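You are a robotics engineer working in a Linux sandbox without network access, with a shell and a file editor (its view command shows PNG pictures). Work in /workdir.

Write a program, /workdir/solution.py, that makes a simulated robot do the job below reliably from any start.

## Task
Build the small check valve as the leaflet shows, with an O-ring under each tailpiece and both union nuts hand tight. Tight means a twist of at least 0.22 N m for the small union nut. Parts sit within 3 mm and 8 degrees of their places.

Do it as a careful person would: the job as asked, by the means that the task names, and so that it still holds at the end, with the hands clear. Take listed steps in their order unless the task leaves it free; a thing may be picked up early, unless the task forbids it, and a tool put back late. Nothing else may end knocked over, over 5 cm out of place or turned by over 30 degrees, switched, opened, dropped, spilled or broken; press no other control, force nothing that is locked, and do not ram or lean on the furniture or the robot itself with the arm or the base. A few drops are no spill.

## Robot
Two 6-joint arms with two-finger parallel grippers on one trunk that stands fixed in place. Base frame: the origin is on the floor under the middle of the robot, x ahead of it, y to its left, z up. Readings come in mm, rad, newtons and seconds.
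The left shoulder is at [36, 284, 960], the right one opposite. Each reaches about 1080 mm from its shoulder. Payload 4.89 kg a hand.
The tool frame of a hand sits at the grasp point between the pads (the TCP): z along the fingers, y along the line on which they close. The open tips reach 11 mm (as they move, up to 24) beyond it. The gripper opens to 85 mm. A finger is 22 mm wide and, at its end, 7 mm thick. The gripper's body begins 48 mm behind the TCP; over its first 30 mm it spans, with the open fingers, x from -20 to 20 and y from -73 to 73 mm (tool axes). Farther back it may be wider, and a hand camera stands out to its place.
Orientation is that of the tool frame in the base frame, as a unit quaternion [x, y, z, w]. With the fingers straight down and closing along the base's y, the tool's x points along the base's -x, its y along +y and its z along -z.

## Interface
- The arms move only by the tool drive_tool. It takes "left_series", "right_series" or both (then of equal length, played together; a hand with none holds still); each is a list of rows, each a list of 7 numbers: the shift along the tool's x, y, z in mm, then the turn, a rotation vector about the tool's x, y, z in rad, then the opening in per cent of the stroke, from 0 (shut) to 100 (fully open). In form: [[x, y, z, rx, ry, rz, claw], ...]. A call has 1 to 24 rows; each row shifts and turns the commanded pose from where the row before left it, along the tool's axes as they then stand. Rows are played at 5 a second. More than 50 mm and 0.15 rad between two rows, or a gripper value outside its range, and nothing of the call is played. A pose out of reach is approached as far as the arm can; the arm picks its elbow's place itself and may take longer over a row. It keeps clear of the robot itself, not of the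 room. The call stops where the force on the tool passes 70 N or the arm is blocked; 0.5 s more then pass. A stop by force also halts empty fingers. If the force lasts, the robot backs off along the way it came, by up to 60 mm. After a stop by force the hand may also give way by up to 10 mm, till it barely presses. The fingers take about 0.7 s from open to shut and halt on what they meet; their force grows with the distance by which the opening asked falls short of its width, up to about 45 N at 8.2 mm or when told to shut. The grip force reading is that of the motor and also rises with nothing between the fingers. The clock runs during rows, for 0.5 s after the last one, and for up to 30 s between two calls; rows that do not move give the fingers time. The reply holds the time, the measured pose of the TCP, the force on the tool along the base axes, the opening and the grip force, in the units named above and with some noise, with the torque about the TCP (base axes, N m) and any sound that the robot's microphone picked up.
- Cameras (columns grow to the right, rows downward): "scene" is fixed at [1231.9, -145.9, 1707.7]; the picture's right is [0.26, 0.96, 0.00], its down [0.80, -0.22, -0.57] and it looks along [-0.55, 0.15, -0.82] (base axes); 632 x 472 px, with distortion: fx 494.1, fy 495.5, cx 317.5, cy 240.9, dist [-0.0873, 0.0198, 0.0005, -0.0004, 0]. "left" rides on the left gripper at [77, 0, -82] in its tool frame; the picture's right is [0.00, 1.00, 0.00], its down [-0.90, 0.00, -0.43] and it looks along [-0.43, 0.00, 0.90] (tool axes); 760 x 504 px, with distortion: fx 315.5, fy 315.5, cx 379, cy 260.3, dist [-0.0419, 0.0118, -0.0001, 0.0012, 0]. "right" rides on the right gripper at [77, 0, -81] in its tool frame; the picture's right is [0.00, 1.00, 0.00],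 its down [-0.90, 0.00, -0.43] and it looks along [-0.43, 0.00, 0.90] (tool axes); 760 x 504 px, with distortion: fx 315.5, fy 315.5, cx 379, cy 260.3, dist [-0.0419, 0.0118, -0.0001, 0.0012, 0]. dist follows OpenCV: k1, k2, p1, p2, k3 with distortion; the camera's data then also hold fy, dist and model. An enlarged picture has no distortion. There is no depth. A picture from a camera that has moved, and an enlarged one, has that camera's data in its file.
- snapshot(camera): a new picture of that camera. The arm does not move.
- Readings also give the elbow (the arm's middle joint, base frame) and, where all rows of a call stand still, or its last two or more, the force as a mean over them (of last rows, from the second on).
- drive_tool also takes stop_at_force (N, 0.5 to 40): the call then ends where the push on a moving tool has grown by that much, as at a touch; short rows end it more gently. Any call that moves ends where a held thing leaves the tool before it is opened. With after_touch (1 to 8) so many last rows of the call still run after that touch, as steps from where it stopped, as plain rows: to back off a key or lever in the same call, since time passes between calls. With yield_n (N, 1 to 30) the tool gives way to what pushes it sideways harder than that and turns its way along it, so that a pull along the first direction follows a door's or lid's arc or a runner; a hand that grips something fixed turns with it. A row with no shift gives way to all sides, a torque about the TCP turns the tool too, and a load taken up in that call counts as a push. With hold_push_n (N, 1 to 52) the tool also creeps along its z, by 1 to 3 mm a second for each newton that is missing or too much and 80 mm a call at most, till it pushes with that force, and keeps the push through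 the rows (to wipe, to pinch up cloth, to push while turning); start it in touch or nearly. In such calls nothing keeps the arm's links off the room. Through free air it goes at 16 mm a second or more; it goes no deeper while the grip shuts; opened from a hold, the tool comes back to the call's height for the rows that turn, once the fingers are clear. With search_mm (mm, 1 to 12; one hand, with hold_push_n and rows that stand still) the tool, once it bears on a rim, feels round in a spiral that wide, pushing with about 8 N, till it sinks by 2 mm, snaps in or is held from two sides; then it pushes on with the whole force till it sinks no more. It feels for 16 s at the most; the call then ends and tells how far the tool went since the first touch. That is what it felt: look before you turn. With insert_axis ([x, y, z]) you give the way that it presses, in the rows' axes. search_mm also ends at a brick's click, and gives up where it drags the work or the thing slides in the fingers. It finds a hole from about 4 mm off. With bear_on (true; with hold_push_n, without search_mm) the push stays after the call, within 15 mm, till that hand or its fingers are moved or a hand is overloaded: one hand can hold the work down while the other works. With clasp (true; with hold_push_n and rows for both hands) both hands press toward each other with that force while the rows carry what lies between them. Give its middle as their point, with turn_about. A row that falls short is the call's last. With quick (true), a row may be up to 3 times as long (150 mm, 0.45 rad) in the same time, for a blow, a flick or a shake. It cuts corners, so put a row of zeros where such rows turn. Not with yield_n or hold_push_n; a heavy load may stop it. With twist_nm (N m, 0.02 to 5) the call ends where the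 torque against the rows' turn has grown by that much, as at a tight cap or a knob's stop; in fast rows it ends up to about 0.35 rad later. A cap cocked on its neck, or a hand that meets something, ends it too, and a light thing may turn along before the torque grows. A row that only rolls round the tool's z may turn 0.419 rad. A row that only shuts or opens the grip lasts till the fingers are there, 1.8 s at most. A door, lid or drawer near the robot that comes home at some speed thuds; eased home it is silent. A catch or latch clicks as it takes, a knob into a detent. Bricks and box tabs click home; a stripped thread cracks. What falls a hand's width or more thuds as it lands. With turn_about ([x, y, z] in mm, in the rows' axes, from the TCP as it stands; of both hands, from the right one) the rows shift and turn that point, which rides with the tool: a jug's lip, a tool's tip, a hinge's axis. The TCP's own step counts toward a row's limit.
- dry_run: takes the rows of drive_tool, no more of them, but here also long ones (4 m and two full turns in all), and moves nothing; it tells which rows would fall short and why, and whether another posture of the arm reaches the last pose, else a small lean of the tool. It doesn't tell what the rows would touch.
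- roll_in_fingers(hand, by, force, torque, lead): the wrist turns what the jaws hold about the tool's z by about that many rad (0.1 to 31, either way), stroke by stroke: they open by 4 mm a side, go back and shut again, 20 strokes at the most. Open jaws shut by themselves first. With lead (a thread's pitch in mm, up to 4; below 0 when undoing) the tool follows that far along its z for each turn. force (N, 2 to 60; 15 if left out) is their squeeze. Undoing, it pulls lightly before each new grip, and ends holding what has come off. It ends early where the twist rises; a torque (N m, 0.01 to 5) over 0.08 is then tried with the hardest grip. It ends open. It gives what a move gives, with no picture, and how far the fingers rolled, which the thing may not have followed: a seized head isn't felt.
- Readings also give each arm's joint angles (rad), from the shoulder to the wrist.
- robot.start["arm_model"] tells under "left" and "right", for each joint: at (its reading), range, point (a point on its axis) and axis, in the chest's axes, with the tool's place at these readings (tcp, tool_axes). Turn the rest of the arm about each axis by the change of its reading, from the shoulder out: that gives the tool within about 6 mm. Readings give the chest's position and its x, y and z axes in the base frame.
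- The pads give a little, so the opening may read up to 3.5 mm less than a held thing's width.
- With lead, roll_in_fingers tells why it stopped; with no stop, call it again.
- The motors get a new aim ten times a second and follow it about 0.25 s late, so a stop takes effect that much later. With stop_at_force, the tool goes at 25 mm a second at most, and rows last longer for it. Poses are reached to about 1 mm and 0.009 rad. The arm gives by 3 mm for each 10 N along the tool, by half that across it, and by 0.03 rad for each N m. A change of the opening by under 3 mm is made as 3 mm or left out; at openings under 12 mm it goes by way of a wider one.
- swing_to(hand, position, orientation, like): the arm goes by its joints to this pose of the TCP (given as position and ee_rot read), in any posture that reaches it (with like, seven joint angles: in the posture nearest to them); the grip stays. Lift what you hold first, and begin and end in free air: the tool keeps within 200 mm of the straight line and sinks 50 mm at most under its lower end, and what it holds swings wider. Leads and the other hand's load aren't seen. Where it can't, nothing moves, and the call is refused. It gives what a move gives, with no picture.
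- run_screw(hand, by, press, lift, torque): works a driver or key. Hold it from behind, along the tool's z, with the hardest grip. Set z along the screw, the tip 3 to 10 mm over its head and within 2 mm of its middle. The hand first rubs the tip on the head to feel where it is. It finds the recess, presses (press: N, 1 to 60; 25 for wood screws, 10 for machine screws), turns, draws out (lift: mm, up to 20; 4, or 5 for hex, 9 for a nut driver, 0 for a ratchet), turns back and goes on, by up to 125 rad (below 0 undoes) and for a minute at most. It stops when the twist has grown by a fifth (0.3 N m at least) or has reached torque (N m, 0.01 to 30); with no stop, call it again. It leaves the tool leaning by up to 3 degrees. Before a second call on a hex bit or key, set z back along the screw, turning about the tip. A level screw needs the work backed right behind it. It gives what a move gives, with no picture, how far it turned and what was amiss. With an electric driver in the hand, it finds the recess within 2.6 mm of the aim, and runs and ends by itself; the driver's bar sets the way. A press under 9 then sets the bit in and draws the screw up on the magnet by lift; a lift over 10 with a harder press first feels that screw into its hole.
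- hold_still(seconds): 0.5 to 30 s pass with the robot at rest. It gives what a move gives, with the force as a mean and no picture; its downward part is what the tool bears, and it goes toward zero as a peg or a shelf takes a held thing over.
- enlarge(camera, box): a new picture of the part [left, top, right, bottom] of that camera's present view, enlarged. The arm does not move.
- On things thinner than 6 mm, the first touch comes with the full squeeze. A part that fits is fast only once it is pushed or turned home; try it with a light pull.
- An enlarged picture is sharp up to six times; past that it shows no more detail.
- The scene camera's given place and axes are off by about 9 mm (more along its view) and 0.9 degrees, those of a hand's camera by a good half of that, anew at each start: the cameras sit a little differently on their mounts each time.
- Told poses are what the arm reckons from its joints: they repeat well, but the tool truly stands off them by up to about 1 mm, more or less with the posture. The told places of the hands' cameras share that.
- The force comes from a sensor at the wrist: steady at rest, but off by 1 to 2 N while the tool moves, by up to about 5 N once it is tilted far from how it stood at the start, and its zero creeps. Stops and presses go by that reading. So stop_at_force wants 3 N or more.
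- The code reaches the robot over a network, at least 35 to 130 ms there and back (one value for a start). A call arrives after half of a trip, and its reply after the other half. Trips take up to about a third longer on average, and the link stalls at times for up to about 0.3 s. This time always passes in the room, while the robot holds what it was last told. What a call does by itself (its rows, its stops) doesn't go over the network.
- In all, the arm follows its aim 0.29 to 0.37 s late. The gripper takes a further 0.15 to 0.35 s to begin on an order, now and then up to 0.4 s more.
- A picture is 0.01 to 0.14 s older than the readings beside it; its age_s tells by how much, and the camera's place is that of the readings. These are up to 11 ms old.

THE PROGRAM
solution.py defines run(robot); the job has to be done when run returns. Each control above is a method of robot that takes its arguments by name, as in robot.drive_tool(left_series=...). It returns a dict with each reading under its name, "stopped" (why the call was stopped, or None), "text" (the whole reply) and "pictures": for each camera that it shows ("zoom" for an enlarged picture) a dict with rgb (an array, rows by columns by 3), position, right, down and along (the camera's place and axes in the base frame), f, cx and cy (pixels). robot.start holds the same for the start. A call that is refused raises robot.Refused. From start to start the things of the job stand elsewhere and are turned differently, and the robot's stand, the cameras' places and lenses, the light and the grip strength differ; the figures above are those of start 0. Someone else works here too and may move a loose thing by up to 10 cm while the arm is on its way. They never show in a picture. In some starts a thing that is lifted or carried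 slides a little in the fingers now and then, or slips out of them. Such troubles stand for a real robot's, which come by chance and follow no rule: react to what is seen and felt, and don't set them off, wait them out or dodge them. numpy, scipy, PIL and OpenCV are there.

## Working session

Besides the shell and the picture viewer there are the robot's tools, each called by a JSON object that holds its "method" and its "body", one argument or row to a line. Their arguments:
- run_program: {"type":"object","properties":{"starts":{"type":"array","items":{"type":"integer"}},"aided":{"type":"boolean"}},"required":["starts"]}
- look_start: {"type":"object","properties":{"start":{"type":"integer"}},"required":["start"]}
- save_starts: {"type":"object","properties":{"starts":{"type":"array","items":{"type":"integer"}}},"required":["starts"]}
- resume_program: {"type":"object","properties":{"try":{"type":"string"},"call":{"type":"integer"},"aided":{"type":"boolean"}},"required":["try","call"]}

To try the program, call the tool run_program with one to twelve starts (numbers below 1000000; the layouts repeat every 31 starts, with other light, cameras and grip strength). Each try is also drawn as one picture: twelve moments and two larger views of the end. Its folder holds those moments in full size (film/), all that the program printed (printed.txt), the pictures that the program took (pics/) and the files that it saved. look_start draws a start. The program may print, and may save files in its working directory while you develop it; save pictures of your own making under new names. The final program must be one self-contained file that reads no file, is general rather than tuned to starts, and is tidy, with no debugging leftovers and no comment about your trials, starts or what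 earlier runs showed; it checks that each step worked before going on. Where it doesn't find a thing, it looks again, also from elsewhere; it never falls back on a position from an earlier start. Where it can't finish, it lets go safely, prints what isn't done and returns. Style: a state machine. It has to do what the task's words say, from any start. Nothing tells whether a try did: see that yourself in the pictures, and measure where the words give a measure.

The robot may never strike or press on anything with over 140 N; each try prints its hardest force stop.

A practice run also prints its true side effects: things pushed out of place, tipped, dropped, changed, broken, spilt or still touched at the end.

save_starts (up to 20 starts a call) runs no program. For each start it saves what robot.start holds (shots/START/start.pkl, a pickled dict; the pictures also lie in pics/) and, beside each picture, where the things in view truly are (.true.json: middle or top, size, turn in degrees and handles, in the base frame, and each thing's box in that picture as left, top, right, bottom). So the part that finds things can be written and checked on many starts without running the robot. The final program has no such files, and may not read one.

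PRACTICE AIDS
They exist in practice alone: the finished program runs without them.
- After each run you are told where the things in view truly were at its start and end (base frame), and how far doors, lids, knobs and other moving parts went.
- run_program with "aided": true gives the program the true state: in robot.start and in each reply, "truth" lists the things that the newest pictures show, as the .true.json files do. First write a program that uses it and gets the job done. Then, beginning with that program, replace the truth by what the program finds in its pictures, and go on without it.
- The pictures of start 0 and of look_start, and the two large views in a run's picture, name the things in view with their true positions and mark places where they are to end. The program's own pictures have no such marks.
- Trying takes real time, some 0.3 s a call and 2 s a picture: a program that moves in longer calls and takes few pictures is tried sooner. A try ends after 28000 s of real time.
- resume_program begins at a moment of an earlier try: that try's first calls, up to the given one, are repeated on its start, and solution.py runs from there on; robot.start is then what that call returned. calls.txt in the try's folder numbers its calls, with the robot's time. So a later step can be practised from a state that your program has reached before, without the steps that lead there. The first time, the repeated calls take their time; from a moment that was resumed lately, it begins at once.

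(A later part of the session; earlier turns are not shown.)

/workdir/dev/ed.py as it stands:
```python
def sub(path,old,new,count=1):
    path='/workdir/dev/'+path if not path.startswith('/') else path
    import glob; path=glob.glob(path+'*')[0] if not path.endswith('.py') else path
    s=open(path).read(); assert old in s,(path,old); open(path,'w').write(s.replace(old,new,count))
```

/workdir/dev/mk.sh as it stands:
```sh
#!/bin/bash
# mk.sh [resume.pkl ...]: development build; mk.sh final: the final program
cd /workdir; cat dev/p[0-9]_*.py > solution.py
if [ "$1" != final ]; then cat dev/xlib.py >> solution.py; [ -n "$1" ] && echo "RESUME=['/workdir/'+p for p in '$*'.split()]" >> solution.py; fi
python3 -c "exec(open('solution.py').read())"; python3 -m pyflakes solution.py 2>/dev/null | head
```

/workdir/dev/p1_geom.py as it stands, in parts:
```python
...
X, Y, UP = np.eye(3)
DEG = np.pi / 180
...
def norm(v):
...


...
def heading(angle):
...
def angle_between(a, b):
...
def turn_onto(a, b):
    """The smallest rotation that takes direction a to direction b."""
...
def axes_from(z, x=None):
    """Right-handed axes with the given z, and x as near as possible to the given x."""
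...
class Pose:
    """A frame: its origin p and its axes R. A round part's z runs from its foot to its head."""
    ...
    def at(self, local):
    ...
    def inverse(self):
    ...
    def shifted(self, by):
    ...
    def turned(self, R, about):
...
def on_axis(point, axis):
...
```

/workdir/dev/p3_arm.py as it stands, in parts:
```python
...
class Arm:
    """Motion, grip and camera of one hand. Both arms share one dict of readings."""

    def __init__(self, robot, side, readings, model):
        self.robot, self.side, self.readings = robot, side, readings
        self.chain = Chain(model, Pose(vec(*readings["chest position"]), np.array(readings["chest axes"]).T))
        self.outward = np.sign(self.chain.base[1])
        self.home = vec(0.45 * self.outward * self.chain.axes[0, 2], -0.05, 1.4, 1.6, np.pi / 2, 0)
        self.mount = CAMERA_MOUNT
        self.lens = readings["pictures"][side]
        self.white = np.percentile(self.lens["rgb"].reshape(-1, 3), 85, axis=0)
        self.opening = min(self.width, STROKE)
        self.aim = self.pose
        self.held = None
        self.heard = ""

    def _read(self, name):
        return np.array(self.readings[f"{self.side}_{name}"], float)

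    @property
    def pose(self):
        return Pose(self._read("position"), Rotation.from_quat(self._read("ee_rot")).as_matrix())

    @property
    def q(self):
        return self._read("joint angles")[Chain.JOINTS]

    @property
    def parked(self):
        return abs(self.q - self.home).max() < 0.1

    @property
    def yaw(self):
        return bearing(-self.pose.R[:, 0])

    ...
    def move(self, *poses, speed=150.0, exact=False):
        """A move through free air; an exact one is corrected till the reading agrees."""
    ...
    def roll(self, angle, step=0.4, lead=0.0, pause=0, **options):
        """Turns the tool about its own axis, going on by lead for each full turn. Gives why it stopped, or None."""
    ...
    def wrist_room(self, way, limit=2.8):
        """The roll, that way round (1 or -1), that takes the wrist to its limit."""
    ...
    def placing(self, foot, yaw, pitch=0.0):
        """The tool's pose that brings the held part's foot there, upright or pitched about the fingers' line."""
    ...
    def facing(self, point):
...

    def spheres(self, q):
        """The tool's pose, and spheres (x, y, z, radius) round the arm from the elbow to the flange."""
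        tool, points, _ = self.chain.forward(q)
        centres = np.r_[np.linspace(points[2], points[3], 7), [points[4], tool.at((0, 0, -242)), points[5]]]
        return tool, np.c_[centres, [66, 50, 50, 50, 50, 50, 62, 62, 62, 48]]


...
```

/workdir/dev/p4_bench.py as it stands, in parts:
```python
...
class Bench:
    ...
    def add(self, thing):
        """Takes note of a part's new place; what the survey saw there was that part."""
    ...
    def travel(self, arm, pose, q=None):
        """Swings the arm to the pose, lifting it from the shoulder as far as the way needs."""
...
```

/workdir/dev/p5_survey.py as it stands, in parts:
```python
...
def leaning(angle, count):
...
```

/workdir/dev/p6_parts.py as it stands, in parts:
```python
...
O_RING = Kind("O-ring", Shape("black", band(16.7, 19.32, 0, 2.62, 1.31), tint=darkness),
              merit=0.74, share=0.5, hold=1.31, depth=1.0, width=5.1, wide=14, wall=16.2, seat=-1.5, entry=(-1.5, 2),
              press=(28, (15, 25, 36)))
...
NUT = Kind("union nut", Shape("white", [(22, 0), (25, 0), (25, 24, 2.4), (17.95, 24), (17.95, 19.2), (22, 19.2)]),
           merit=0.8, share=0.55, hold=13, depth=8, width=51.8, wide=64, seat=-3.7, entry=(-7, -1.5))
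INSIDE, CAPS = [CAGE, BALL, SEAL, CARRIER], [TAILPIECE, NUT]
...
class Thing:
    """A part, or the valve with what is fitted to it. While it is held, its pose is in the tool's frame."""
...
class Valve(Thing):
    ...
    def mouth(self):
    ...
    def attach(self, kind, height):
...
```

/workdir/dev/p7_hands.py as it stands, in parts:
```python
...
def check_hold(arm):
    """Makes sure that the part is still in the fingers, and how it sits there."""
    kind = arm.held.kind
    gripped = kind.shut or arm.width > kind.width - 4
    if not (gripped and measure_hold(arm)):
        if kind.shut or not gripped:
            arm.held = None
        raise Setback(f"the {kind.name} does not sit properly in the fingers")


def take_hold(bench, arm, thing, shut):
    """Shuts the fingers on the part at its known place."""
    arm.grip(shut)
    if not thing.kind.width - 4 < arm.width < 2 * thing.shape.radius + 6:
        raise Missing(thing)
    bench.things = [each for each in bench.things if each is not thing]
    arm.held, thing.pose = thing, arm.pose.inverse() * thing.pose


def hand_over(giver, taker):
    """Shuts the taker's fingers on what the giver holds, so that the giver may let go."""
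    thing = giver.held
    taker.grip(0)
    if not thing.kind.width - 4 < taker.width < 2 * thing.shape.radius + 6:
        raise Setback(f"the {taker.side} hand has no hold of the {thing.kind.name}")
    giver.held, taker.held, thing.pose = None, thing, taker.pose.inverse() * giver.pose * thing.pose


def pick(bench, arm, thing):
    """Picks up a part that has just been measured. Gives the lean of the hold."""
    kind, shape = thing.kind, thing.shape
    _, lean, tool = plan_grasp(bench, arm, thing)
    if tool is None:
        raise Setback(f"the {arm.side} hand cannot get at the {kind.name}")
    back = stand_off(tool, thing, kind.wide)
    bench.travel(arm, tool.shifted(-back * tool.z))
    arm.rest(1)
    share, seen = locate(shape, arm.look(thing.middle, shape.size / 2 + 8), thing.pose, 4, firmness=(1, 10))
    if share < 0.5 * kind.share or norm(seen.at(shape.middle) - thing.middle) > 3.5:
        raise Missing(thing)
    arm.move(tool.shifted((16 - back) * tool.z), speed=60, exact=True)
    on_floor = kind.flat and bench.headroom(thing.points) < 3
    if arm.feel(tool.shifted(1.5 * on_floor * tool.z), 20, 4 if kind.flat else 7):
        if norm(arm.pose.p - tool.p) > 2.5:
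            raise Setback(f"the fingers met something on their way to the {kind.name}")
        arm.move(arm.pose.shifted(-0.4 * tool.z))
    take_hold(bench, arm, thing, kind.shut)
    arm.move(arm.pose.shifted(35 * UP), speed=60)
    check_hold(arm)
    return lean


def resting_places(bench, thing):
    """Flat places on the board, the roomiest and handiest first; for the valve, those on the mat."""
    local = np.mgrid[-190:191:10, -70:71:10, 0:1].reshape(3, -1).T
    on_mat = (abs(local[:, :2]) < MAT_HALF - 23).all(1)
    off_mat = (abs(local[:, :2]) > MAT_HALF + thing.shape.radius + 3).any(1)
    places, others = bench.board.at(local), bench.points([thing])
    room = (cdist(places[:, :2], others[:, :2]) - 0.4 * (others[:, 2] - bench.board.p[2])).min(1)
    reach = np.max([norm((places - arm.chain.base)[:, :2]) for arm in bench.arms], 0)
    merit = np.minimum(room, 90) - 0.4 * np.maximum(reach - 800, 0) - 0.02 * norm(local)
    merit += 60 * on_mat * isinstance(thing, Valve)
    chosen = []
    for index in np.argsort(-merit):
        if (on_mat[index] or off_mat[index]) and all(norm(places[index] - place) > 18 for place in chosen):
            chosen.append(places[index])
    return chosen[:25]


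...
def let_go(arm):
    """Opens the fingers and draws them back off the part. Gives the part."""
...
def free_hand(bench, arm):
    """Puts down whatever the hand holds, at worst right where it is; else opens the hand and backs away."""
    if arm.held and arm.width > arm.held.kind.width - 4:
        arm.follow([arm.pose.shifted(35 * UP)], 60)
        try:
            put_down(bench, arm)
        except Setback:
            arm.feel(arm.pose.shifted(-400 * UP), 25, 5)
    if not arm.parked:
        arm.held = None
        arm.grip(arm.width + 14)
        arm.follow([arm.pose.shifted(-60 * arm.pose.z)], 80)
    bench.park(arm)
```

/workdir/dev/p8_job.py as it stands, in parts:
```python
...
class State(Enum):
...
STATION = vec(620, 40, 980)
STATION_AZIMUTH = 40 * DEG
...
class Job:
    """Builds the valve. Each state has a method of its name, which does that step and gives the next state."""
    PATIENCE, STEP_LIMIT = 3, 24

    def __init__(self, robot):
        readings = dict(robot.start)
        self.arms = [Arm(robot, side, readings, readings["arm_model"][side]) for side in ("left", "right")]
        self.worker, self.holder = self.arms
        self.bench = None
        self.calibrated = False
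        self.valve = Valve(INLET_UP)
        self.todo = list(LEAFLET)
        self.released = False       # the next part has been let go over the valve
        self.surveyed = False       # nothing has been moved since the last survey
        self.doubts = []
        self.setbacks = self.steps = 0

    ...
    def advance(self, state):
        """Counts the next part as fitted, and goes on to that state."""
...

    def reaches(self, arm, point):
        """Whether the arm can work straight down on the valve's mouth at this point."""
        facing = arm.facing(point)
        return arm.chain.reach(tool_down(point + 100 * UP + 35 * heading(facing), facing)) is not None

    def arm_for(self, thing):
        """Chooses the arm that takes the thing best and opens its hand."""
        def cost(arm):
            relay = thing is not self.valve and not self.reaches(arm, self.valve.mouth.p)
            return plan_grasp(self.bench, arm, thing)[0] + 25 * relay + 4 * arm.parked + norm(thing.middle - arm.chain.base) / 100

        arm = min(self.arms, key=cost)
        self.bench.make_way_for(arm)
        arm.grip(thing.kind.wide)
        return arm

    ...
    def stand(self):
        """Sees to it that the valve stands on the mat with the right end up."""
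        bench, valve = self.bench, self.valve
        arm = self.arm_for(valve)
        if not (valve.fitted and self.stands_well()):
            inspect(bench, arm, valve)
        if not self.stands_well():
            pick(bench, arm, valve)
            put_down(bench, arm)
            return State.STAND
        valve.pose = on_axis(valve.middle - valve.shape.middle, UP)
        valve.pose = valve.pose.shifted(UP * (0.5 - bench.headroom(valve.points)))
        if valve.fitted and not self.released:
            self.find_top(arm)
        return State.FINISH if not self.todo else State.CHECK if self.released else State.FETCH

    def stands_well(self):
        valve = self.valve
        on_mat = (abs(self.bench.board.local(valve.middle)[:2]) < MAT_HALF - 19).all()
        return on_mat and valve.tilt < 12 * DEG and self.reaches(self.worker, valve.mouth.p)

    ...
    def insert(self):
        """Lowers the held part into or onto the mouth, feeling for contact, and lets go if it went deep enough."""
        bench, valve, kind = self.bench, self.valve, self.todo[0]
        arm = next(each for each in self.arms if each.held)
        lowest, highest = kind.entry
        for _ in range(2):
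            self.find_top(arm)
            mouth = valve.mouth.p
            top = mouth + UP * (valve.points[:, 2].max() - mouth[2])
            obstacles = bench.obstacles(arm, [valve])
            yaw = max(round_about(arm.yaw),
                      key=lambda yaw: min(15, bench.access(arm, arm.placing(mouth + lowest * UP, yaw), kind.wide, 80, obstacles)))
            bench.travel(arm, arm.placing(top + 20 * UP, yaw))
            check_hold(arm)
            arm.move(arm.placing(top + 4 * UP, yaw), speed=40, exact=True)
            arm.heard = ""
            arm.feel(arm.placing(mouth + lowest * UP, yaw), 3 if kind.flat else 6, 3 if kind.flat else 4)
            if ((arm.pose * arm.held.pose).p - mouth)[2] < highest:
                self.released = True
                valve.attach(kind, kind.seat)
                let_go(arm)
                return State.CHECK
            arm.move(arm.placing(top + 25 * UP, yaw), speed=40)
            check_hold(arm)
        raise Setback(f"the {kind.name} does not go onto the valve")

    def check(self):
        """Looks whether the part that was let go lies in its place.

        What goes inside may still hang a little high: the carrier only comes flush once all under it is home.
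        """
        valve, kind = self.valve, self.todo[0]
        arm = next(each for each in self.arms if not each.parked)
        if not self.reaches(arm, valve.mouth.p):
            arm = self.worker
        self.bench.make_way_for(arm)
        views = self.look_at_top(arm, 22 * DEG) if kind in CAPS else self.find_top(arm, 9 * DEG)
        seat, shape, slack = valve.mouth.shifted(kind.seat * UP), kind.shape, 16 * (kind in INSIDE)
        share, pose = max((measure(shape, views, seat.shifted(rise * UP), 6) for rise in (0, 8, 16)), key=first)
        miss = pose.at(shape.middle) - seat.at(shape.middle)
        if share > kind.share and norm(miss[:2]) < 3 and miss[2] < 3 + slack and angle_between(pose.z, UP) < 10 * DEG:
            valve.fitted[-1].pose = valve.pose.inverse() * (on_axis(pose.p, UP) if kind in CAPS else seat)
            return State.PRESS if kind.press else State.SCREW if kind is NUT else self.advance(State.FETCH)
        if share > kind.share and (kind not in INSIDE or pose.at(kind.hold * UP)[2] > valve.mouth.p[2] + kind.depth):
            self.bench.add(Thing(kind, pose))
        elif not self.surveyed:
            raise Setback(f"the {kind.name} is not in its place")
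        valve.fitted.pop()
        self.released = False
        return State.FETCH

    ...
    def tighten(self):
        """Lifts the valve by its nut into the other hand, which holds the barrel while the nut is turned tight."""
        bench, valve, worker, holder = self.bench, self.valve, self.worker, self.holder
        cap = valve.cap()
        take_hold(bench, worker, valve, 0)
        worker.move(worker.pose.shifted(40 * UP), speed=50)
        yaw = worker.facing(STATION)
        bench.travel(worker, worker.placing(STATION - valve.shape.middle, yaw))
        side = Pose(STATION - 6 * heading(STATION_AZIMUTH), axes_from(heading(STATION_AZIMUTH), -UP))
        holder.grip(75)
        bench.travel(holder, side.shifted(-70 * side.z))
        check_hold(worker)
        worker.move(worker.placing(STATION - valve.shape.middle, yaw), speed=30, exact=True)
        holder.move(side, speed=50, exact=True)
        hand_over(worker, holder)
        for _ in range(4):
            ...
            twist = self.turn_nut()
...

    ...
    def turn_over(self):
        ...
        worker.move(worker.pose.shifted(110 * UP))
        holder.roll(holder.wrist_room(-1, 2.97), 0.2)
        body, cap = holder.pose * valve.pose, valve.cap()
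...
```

View /tmp/a.png

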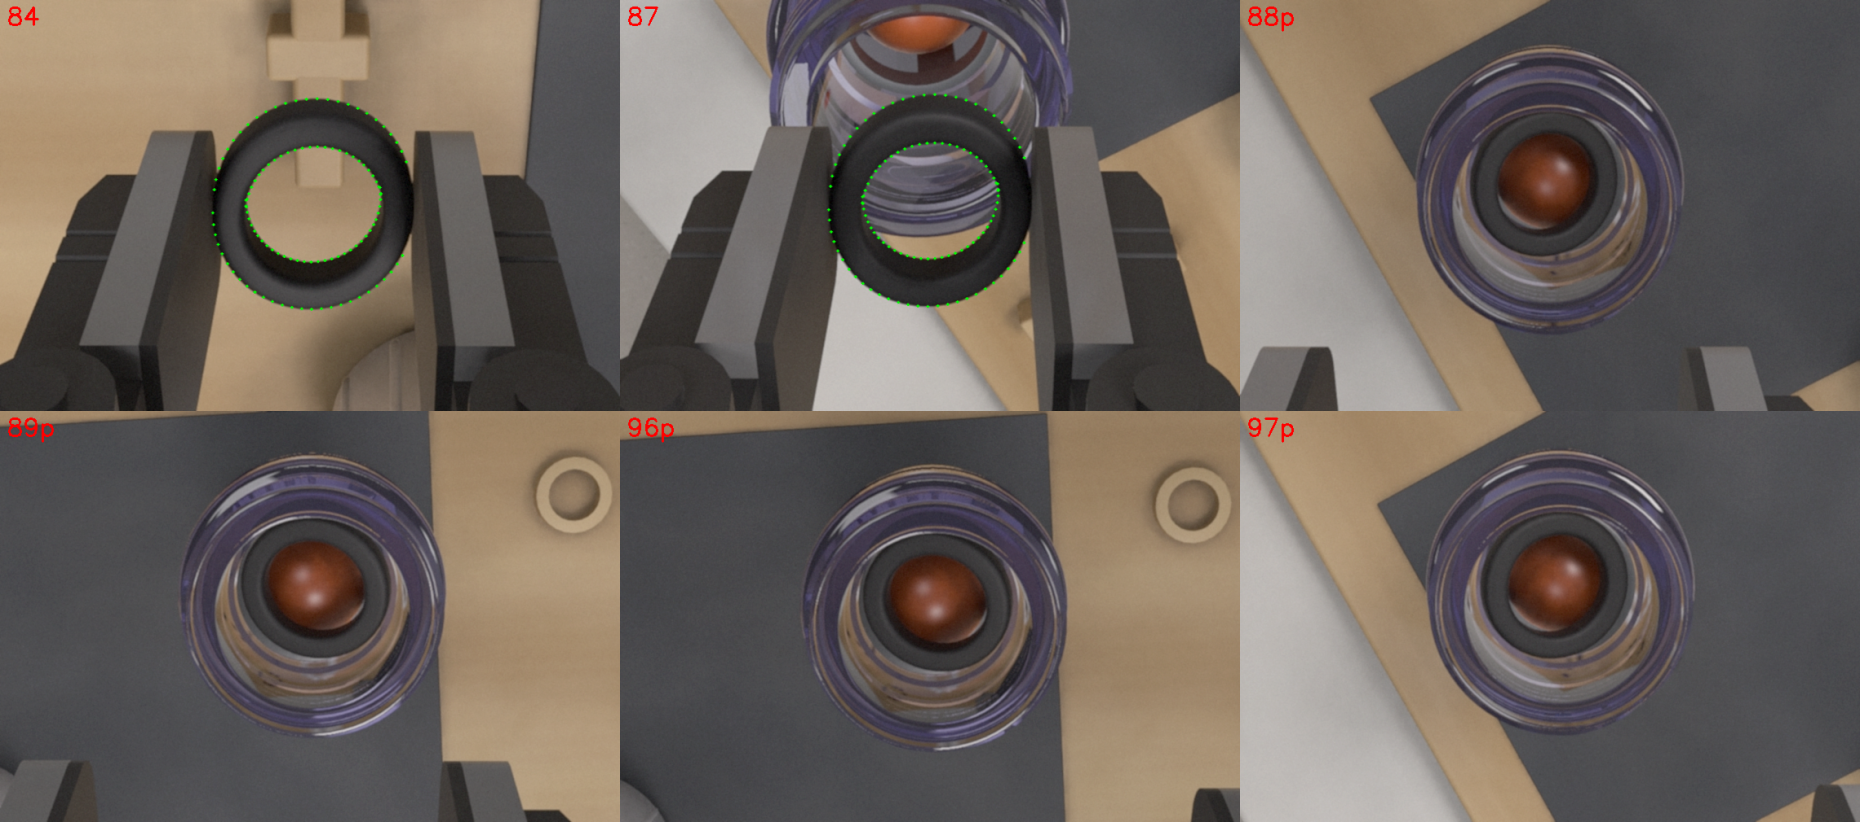

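```bash
cd /workdir; grep "^339" runs/036_start44/log.txt | head -1 | cut -c150-260; python3 - <<'E'
exec(open('/workdir/dev/ed.py').read())
sub('p6_','''    @property
    def flat(self):
        return self.shape.height < 6
''','''    @property
    def flat(self):
        return self.shape.height < 6

    def fills(self, opening):
        """Whether fingers that have shut to this opening can be holding the part."""
        return (self.shut or self.width - 2) - 2 < opening < 2 * self.shape.radius + 6
''')
sub('p6_','hold=1.31, depth=1.0,','hold=1.31, depth=1.5,')
sub('p7_','''    gripped = kind.shut or arm.width > kind.width - 4
''','''    gripped = kind.fills(arm.width)
''')
sub('p7_','if not thing.kind.width - 4 < arm.width < 2 * thing.shape.radius + 6:','if not thing.kind.fills(arm.width):')
sub('p7_','if not thing.kind.width - 4 < taker.width < 2 * thing.shape.radius + 6:','if not thing.kind.fills(taker.width):')
sub('p7_','if arm.held and arm.width > arm.held.kind.width - 4:','if arm.held and arm.held.kind.fills(arm.width):')
sub('p7_','thing.middle) > 3.5:','thing.middle) > 3 + shape.size / 25:')
sub('p7_','''    reach = np.max([norm((places - arm.chain.base)[:, :2]) for arm in bench.arms], 0)
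    merit = np.minimum(room, 90) - 0.4 * np.maximum(reach - 800, 0) - 0.02 * norm(local)
''','''    near, far = np.sort([norm((places - arm.chain.base)[:, :2]) for arm in bench.arms], 0)
    merit = np.minimum(room, 90) - 0.4 * np.maximum(far - Arm.REACH, 0) - 200 * (near > Arm.REACH - 10) - 0.02 * norm(local)
''')
sub('p3_','''    """Motion, grip and camera of one hand. Both arms share one dict of readings."""
''','''    """Motion, grip and camera of one hand. Both arms share one dict of readings."""
    REACH = 825             # from its base, with the tool pointing down
''')
sub('p3_','''    def spheres(self, q):''','''    def distance(self, point):
        return norm((point - self.chain.base)[:2])

    def reaches(self, point):
        """Whether the arm can work straight down on this point."""
        return self.distance(point) < self.REACH

    def spheres(self, q):''')
s=open('/workdir/dev/p8_job.py').read()
a=s.index('    def reaches(self, arm, point):'); b=s.index('    def arm_for(')
s=s[:a]+s[b:]
s=s.replace('self.reaches(arm, ','arm.reaches(').replace('self.reaches(self.worker, ','self.worker.reaches(')
s=s.replace('norm(thing.middle - arm.chain.base) / 100','arm.distance(thing.middle) / 100')
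s=s.replace('''        self.worker, self.holder = self.arms
''','''        self.worker, self.holder = self.arms    # the one nearer to the valve turns the nuts, the other holds against it
''')
s=s.replace('''        return on_mat and valve.tilt < 12 * DEG and self.worker.reaches(valve.mouth.p)''','''        return on_mat and valve.tilt < 12 * DEG and any(arm.reaches(valve.middle) for arm in self.arms)''')
s=s.replace('''        valve.pose = on_axis(valve.middle - valve.shape.middle, UP)
''','''        self.worker, self.holder = sorted(self.arms, key=lambda each: each.distance(valve.middle))
        valve.pose = on_axis(valve.middle - valve.shape.middle, UP)
''')
s=s.replace('''        yaw = worker.facing(STATION)
        bench.travel(worker, worker.placing(STATION - valve.shape.middle, yaw))
        side = Pose(STATION - 6 * heading(STATION_AZIMUTH), axes_from(heading(STATION_AZIMUTH), -UP))
''','''        station, inward = STATION * (1, worker.outward, 1), heading(STATION_AZIMUTH * worker.outward)
        foot, yaw = station - valve.shape.middle, worker.facing(station)
        bench.travel(worker, worker.placing(foot, yaw))
        side = Pose(station - 6 * inward, axes_from(inward, -UP))
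''')
s=s.replace('worker.move(worker.placing(STATION - valve.shape.middle, yaw), speed=30, exact=True)','worker.move(worker.placing(foot, yaw), speed=30, exact=True)')
s=s.replace('holder.roll(holder.wrist_room(-1, 2.97), 0.2)','holder.roll(holder.wrist_room(holder.outward, 2.97), 0.2)')
a=s.index("        seat, shape, slack = valve.mouth"); b=s.index("        elif not self.surveyed:")
s=s[:a]+'''        seat, shape, best = valve.mouth.shifted(kind.seat * UP), kind.shape, (0, None)
        rise, tilt = (19, 28 * DEG) if kind in INSIDE else (3, 8 * DEG)
        guesses = [seat.shifted(height * UP) for height in (0, 8, 16)]
        guesses += [seat.shifted(2 * UP).turned(turn_onto(UP, axis), seat.p) for axis in leaning(18 * DEG, 8)]
        for share, pose in (measure(shape, views, guess, 6) for guess in guesses):
            miss = pose.at(shape.middle) - seat.at(shape.middle)
            if share > kind.share and norm(miss[:2]) < 3 and miss[2] < rise and angle_between(pose.z, UP) < tilt:
                valve.fitted[-1].pose = valve.pose.inverse() * (on_axis(pose.p, UP) if kind in CAPS else seat)
                return State.PRESS if kind.press else State.SCREW if kind is NUT else self.advance(State.FETCH)
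            best = max(best, (share, pose), key=first)
        share, pose = best
        if share > kind.share and (kind not in INSIDE or pose.at(kind.hold * UP)[2] > valve.mouth.p[2] + kind.depth):
            self.bench.add(Thing(kind, pose))
'''+s[b:]
s=s.replace("What goes inside may still hang a little high: the carrier","What goes inside may still hang high or aslant: the carrier")
s=s.replace('''                valve.attach(kind, kind.seat)
                let_go(arm)''','''                valve.attach(kind, kind.seat)
                if kind.wall:
                    arm.move(arm.pose.shifted(UP * (0.5 if kind.fills(arm.width) else 4)))
                let_go(arm)''')
s=s.replace('PATIENCE, STEP_LIMIT = 3, 24','PATIENCE, STEP_LIMIT = 4, 28')
open('/workdir/dev/p8_job.py','w').write(s)
E
grep -n "reaches" dev/p8_job.py; dev/mk.sh
```

```text
 [414   0 780] t0 | -ring [415  84 780] t0
137:            relay = thing is not self.valve and not arm.reaches(self.valve.mouth.p)
190:        return on_mat and valve.tilt < 12 * DEG and any(arm.reaches(valve.middle) for arm in self.arms)
202:        if lean <= DIRECT_LEAN and arm.reaches(self.valve.mouth.p):
242:        if not arm.reaches(valve.mouth.p):
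```

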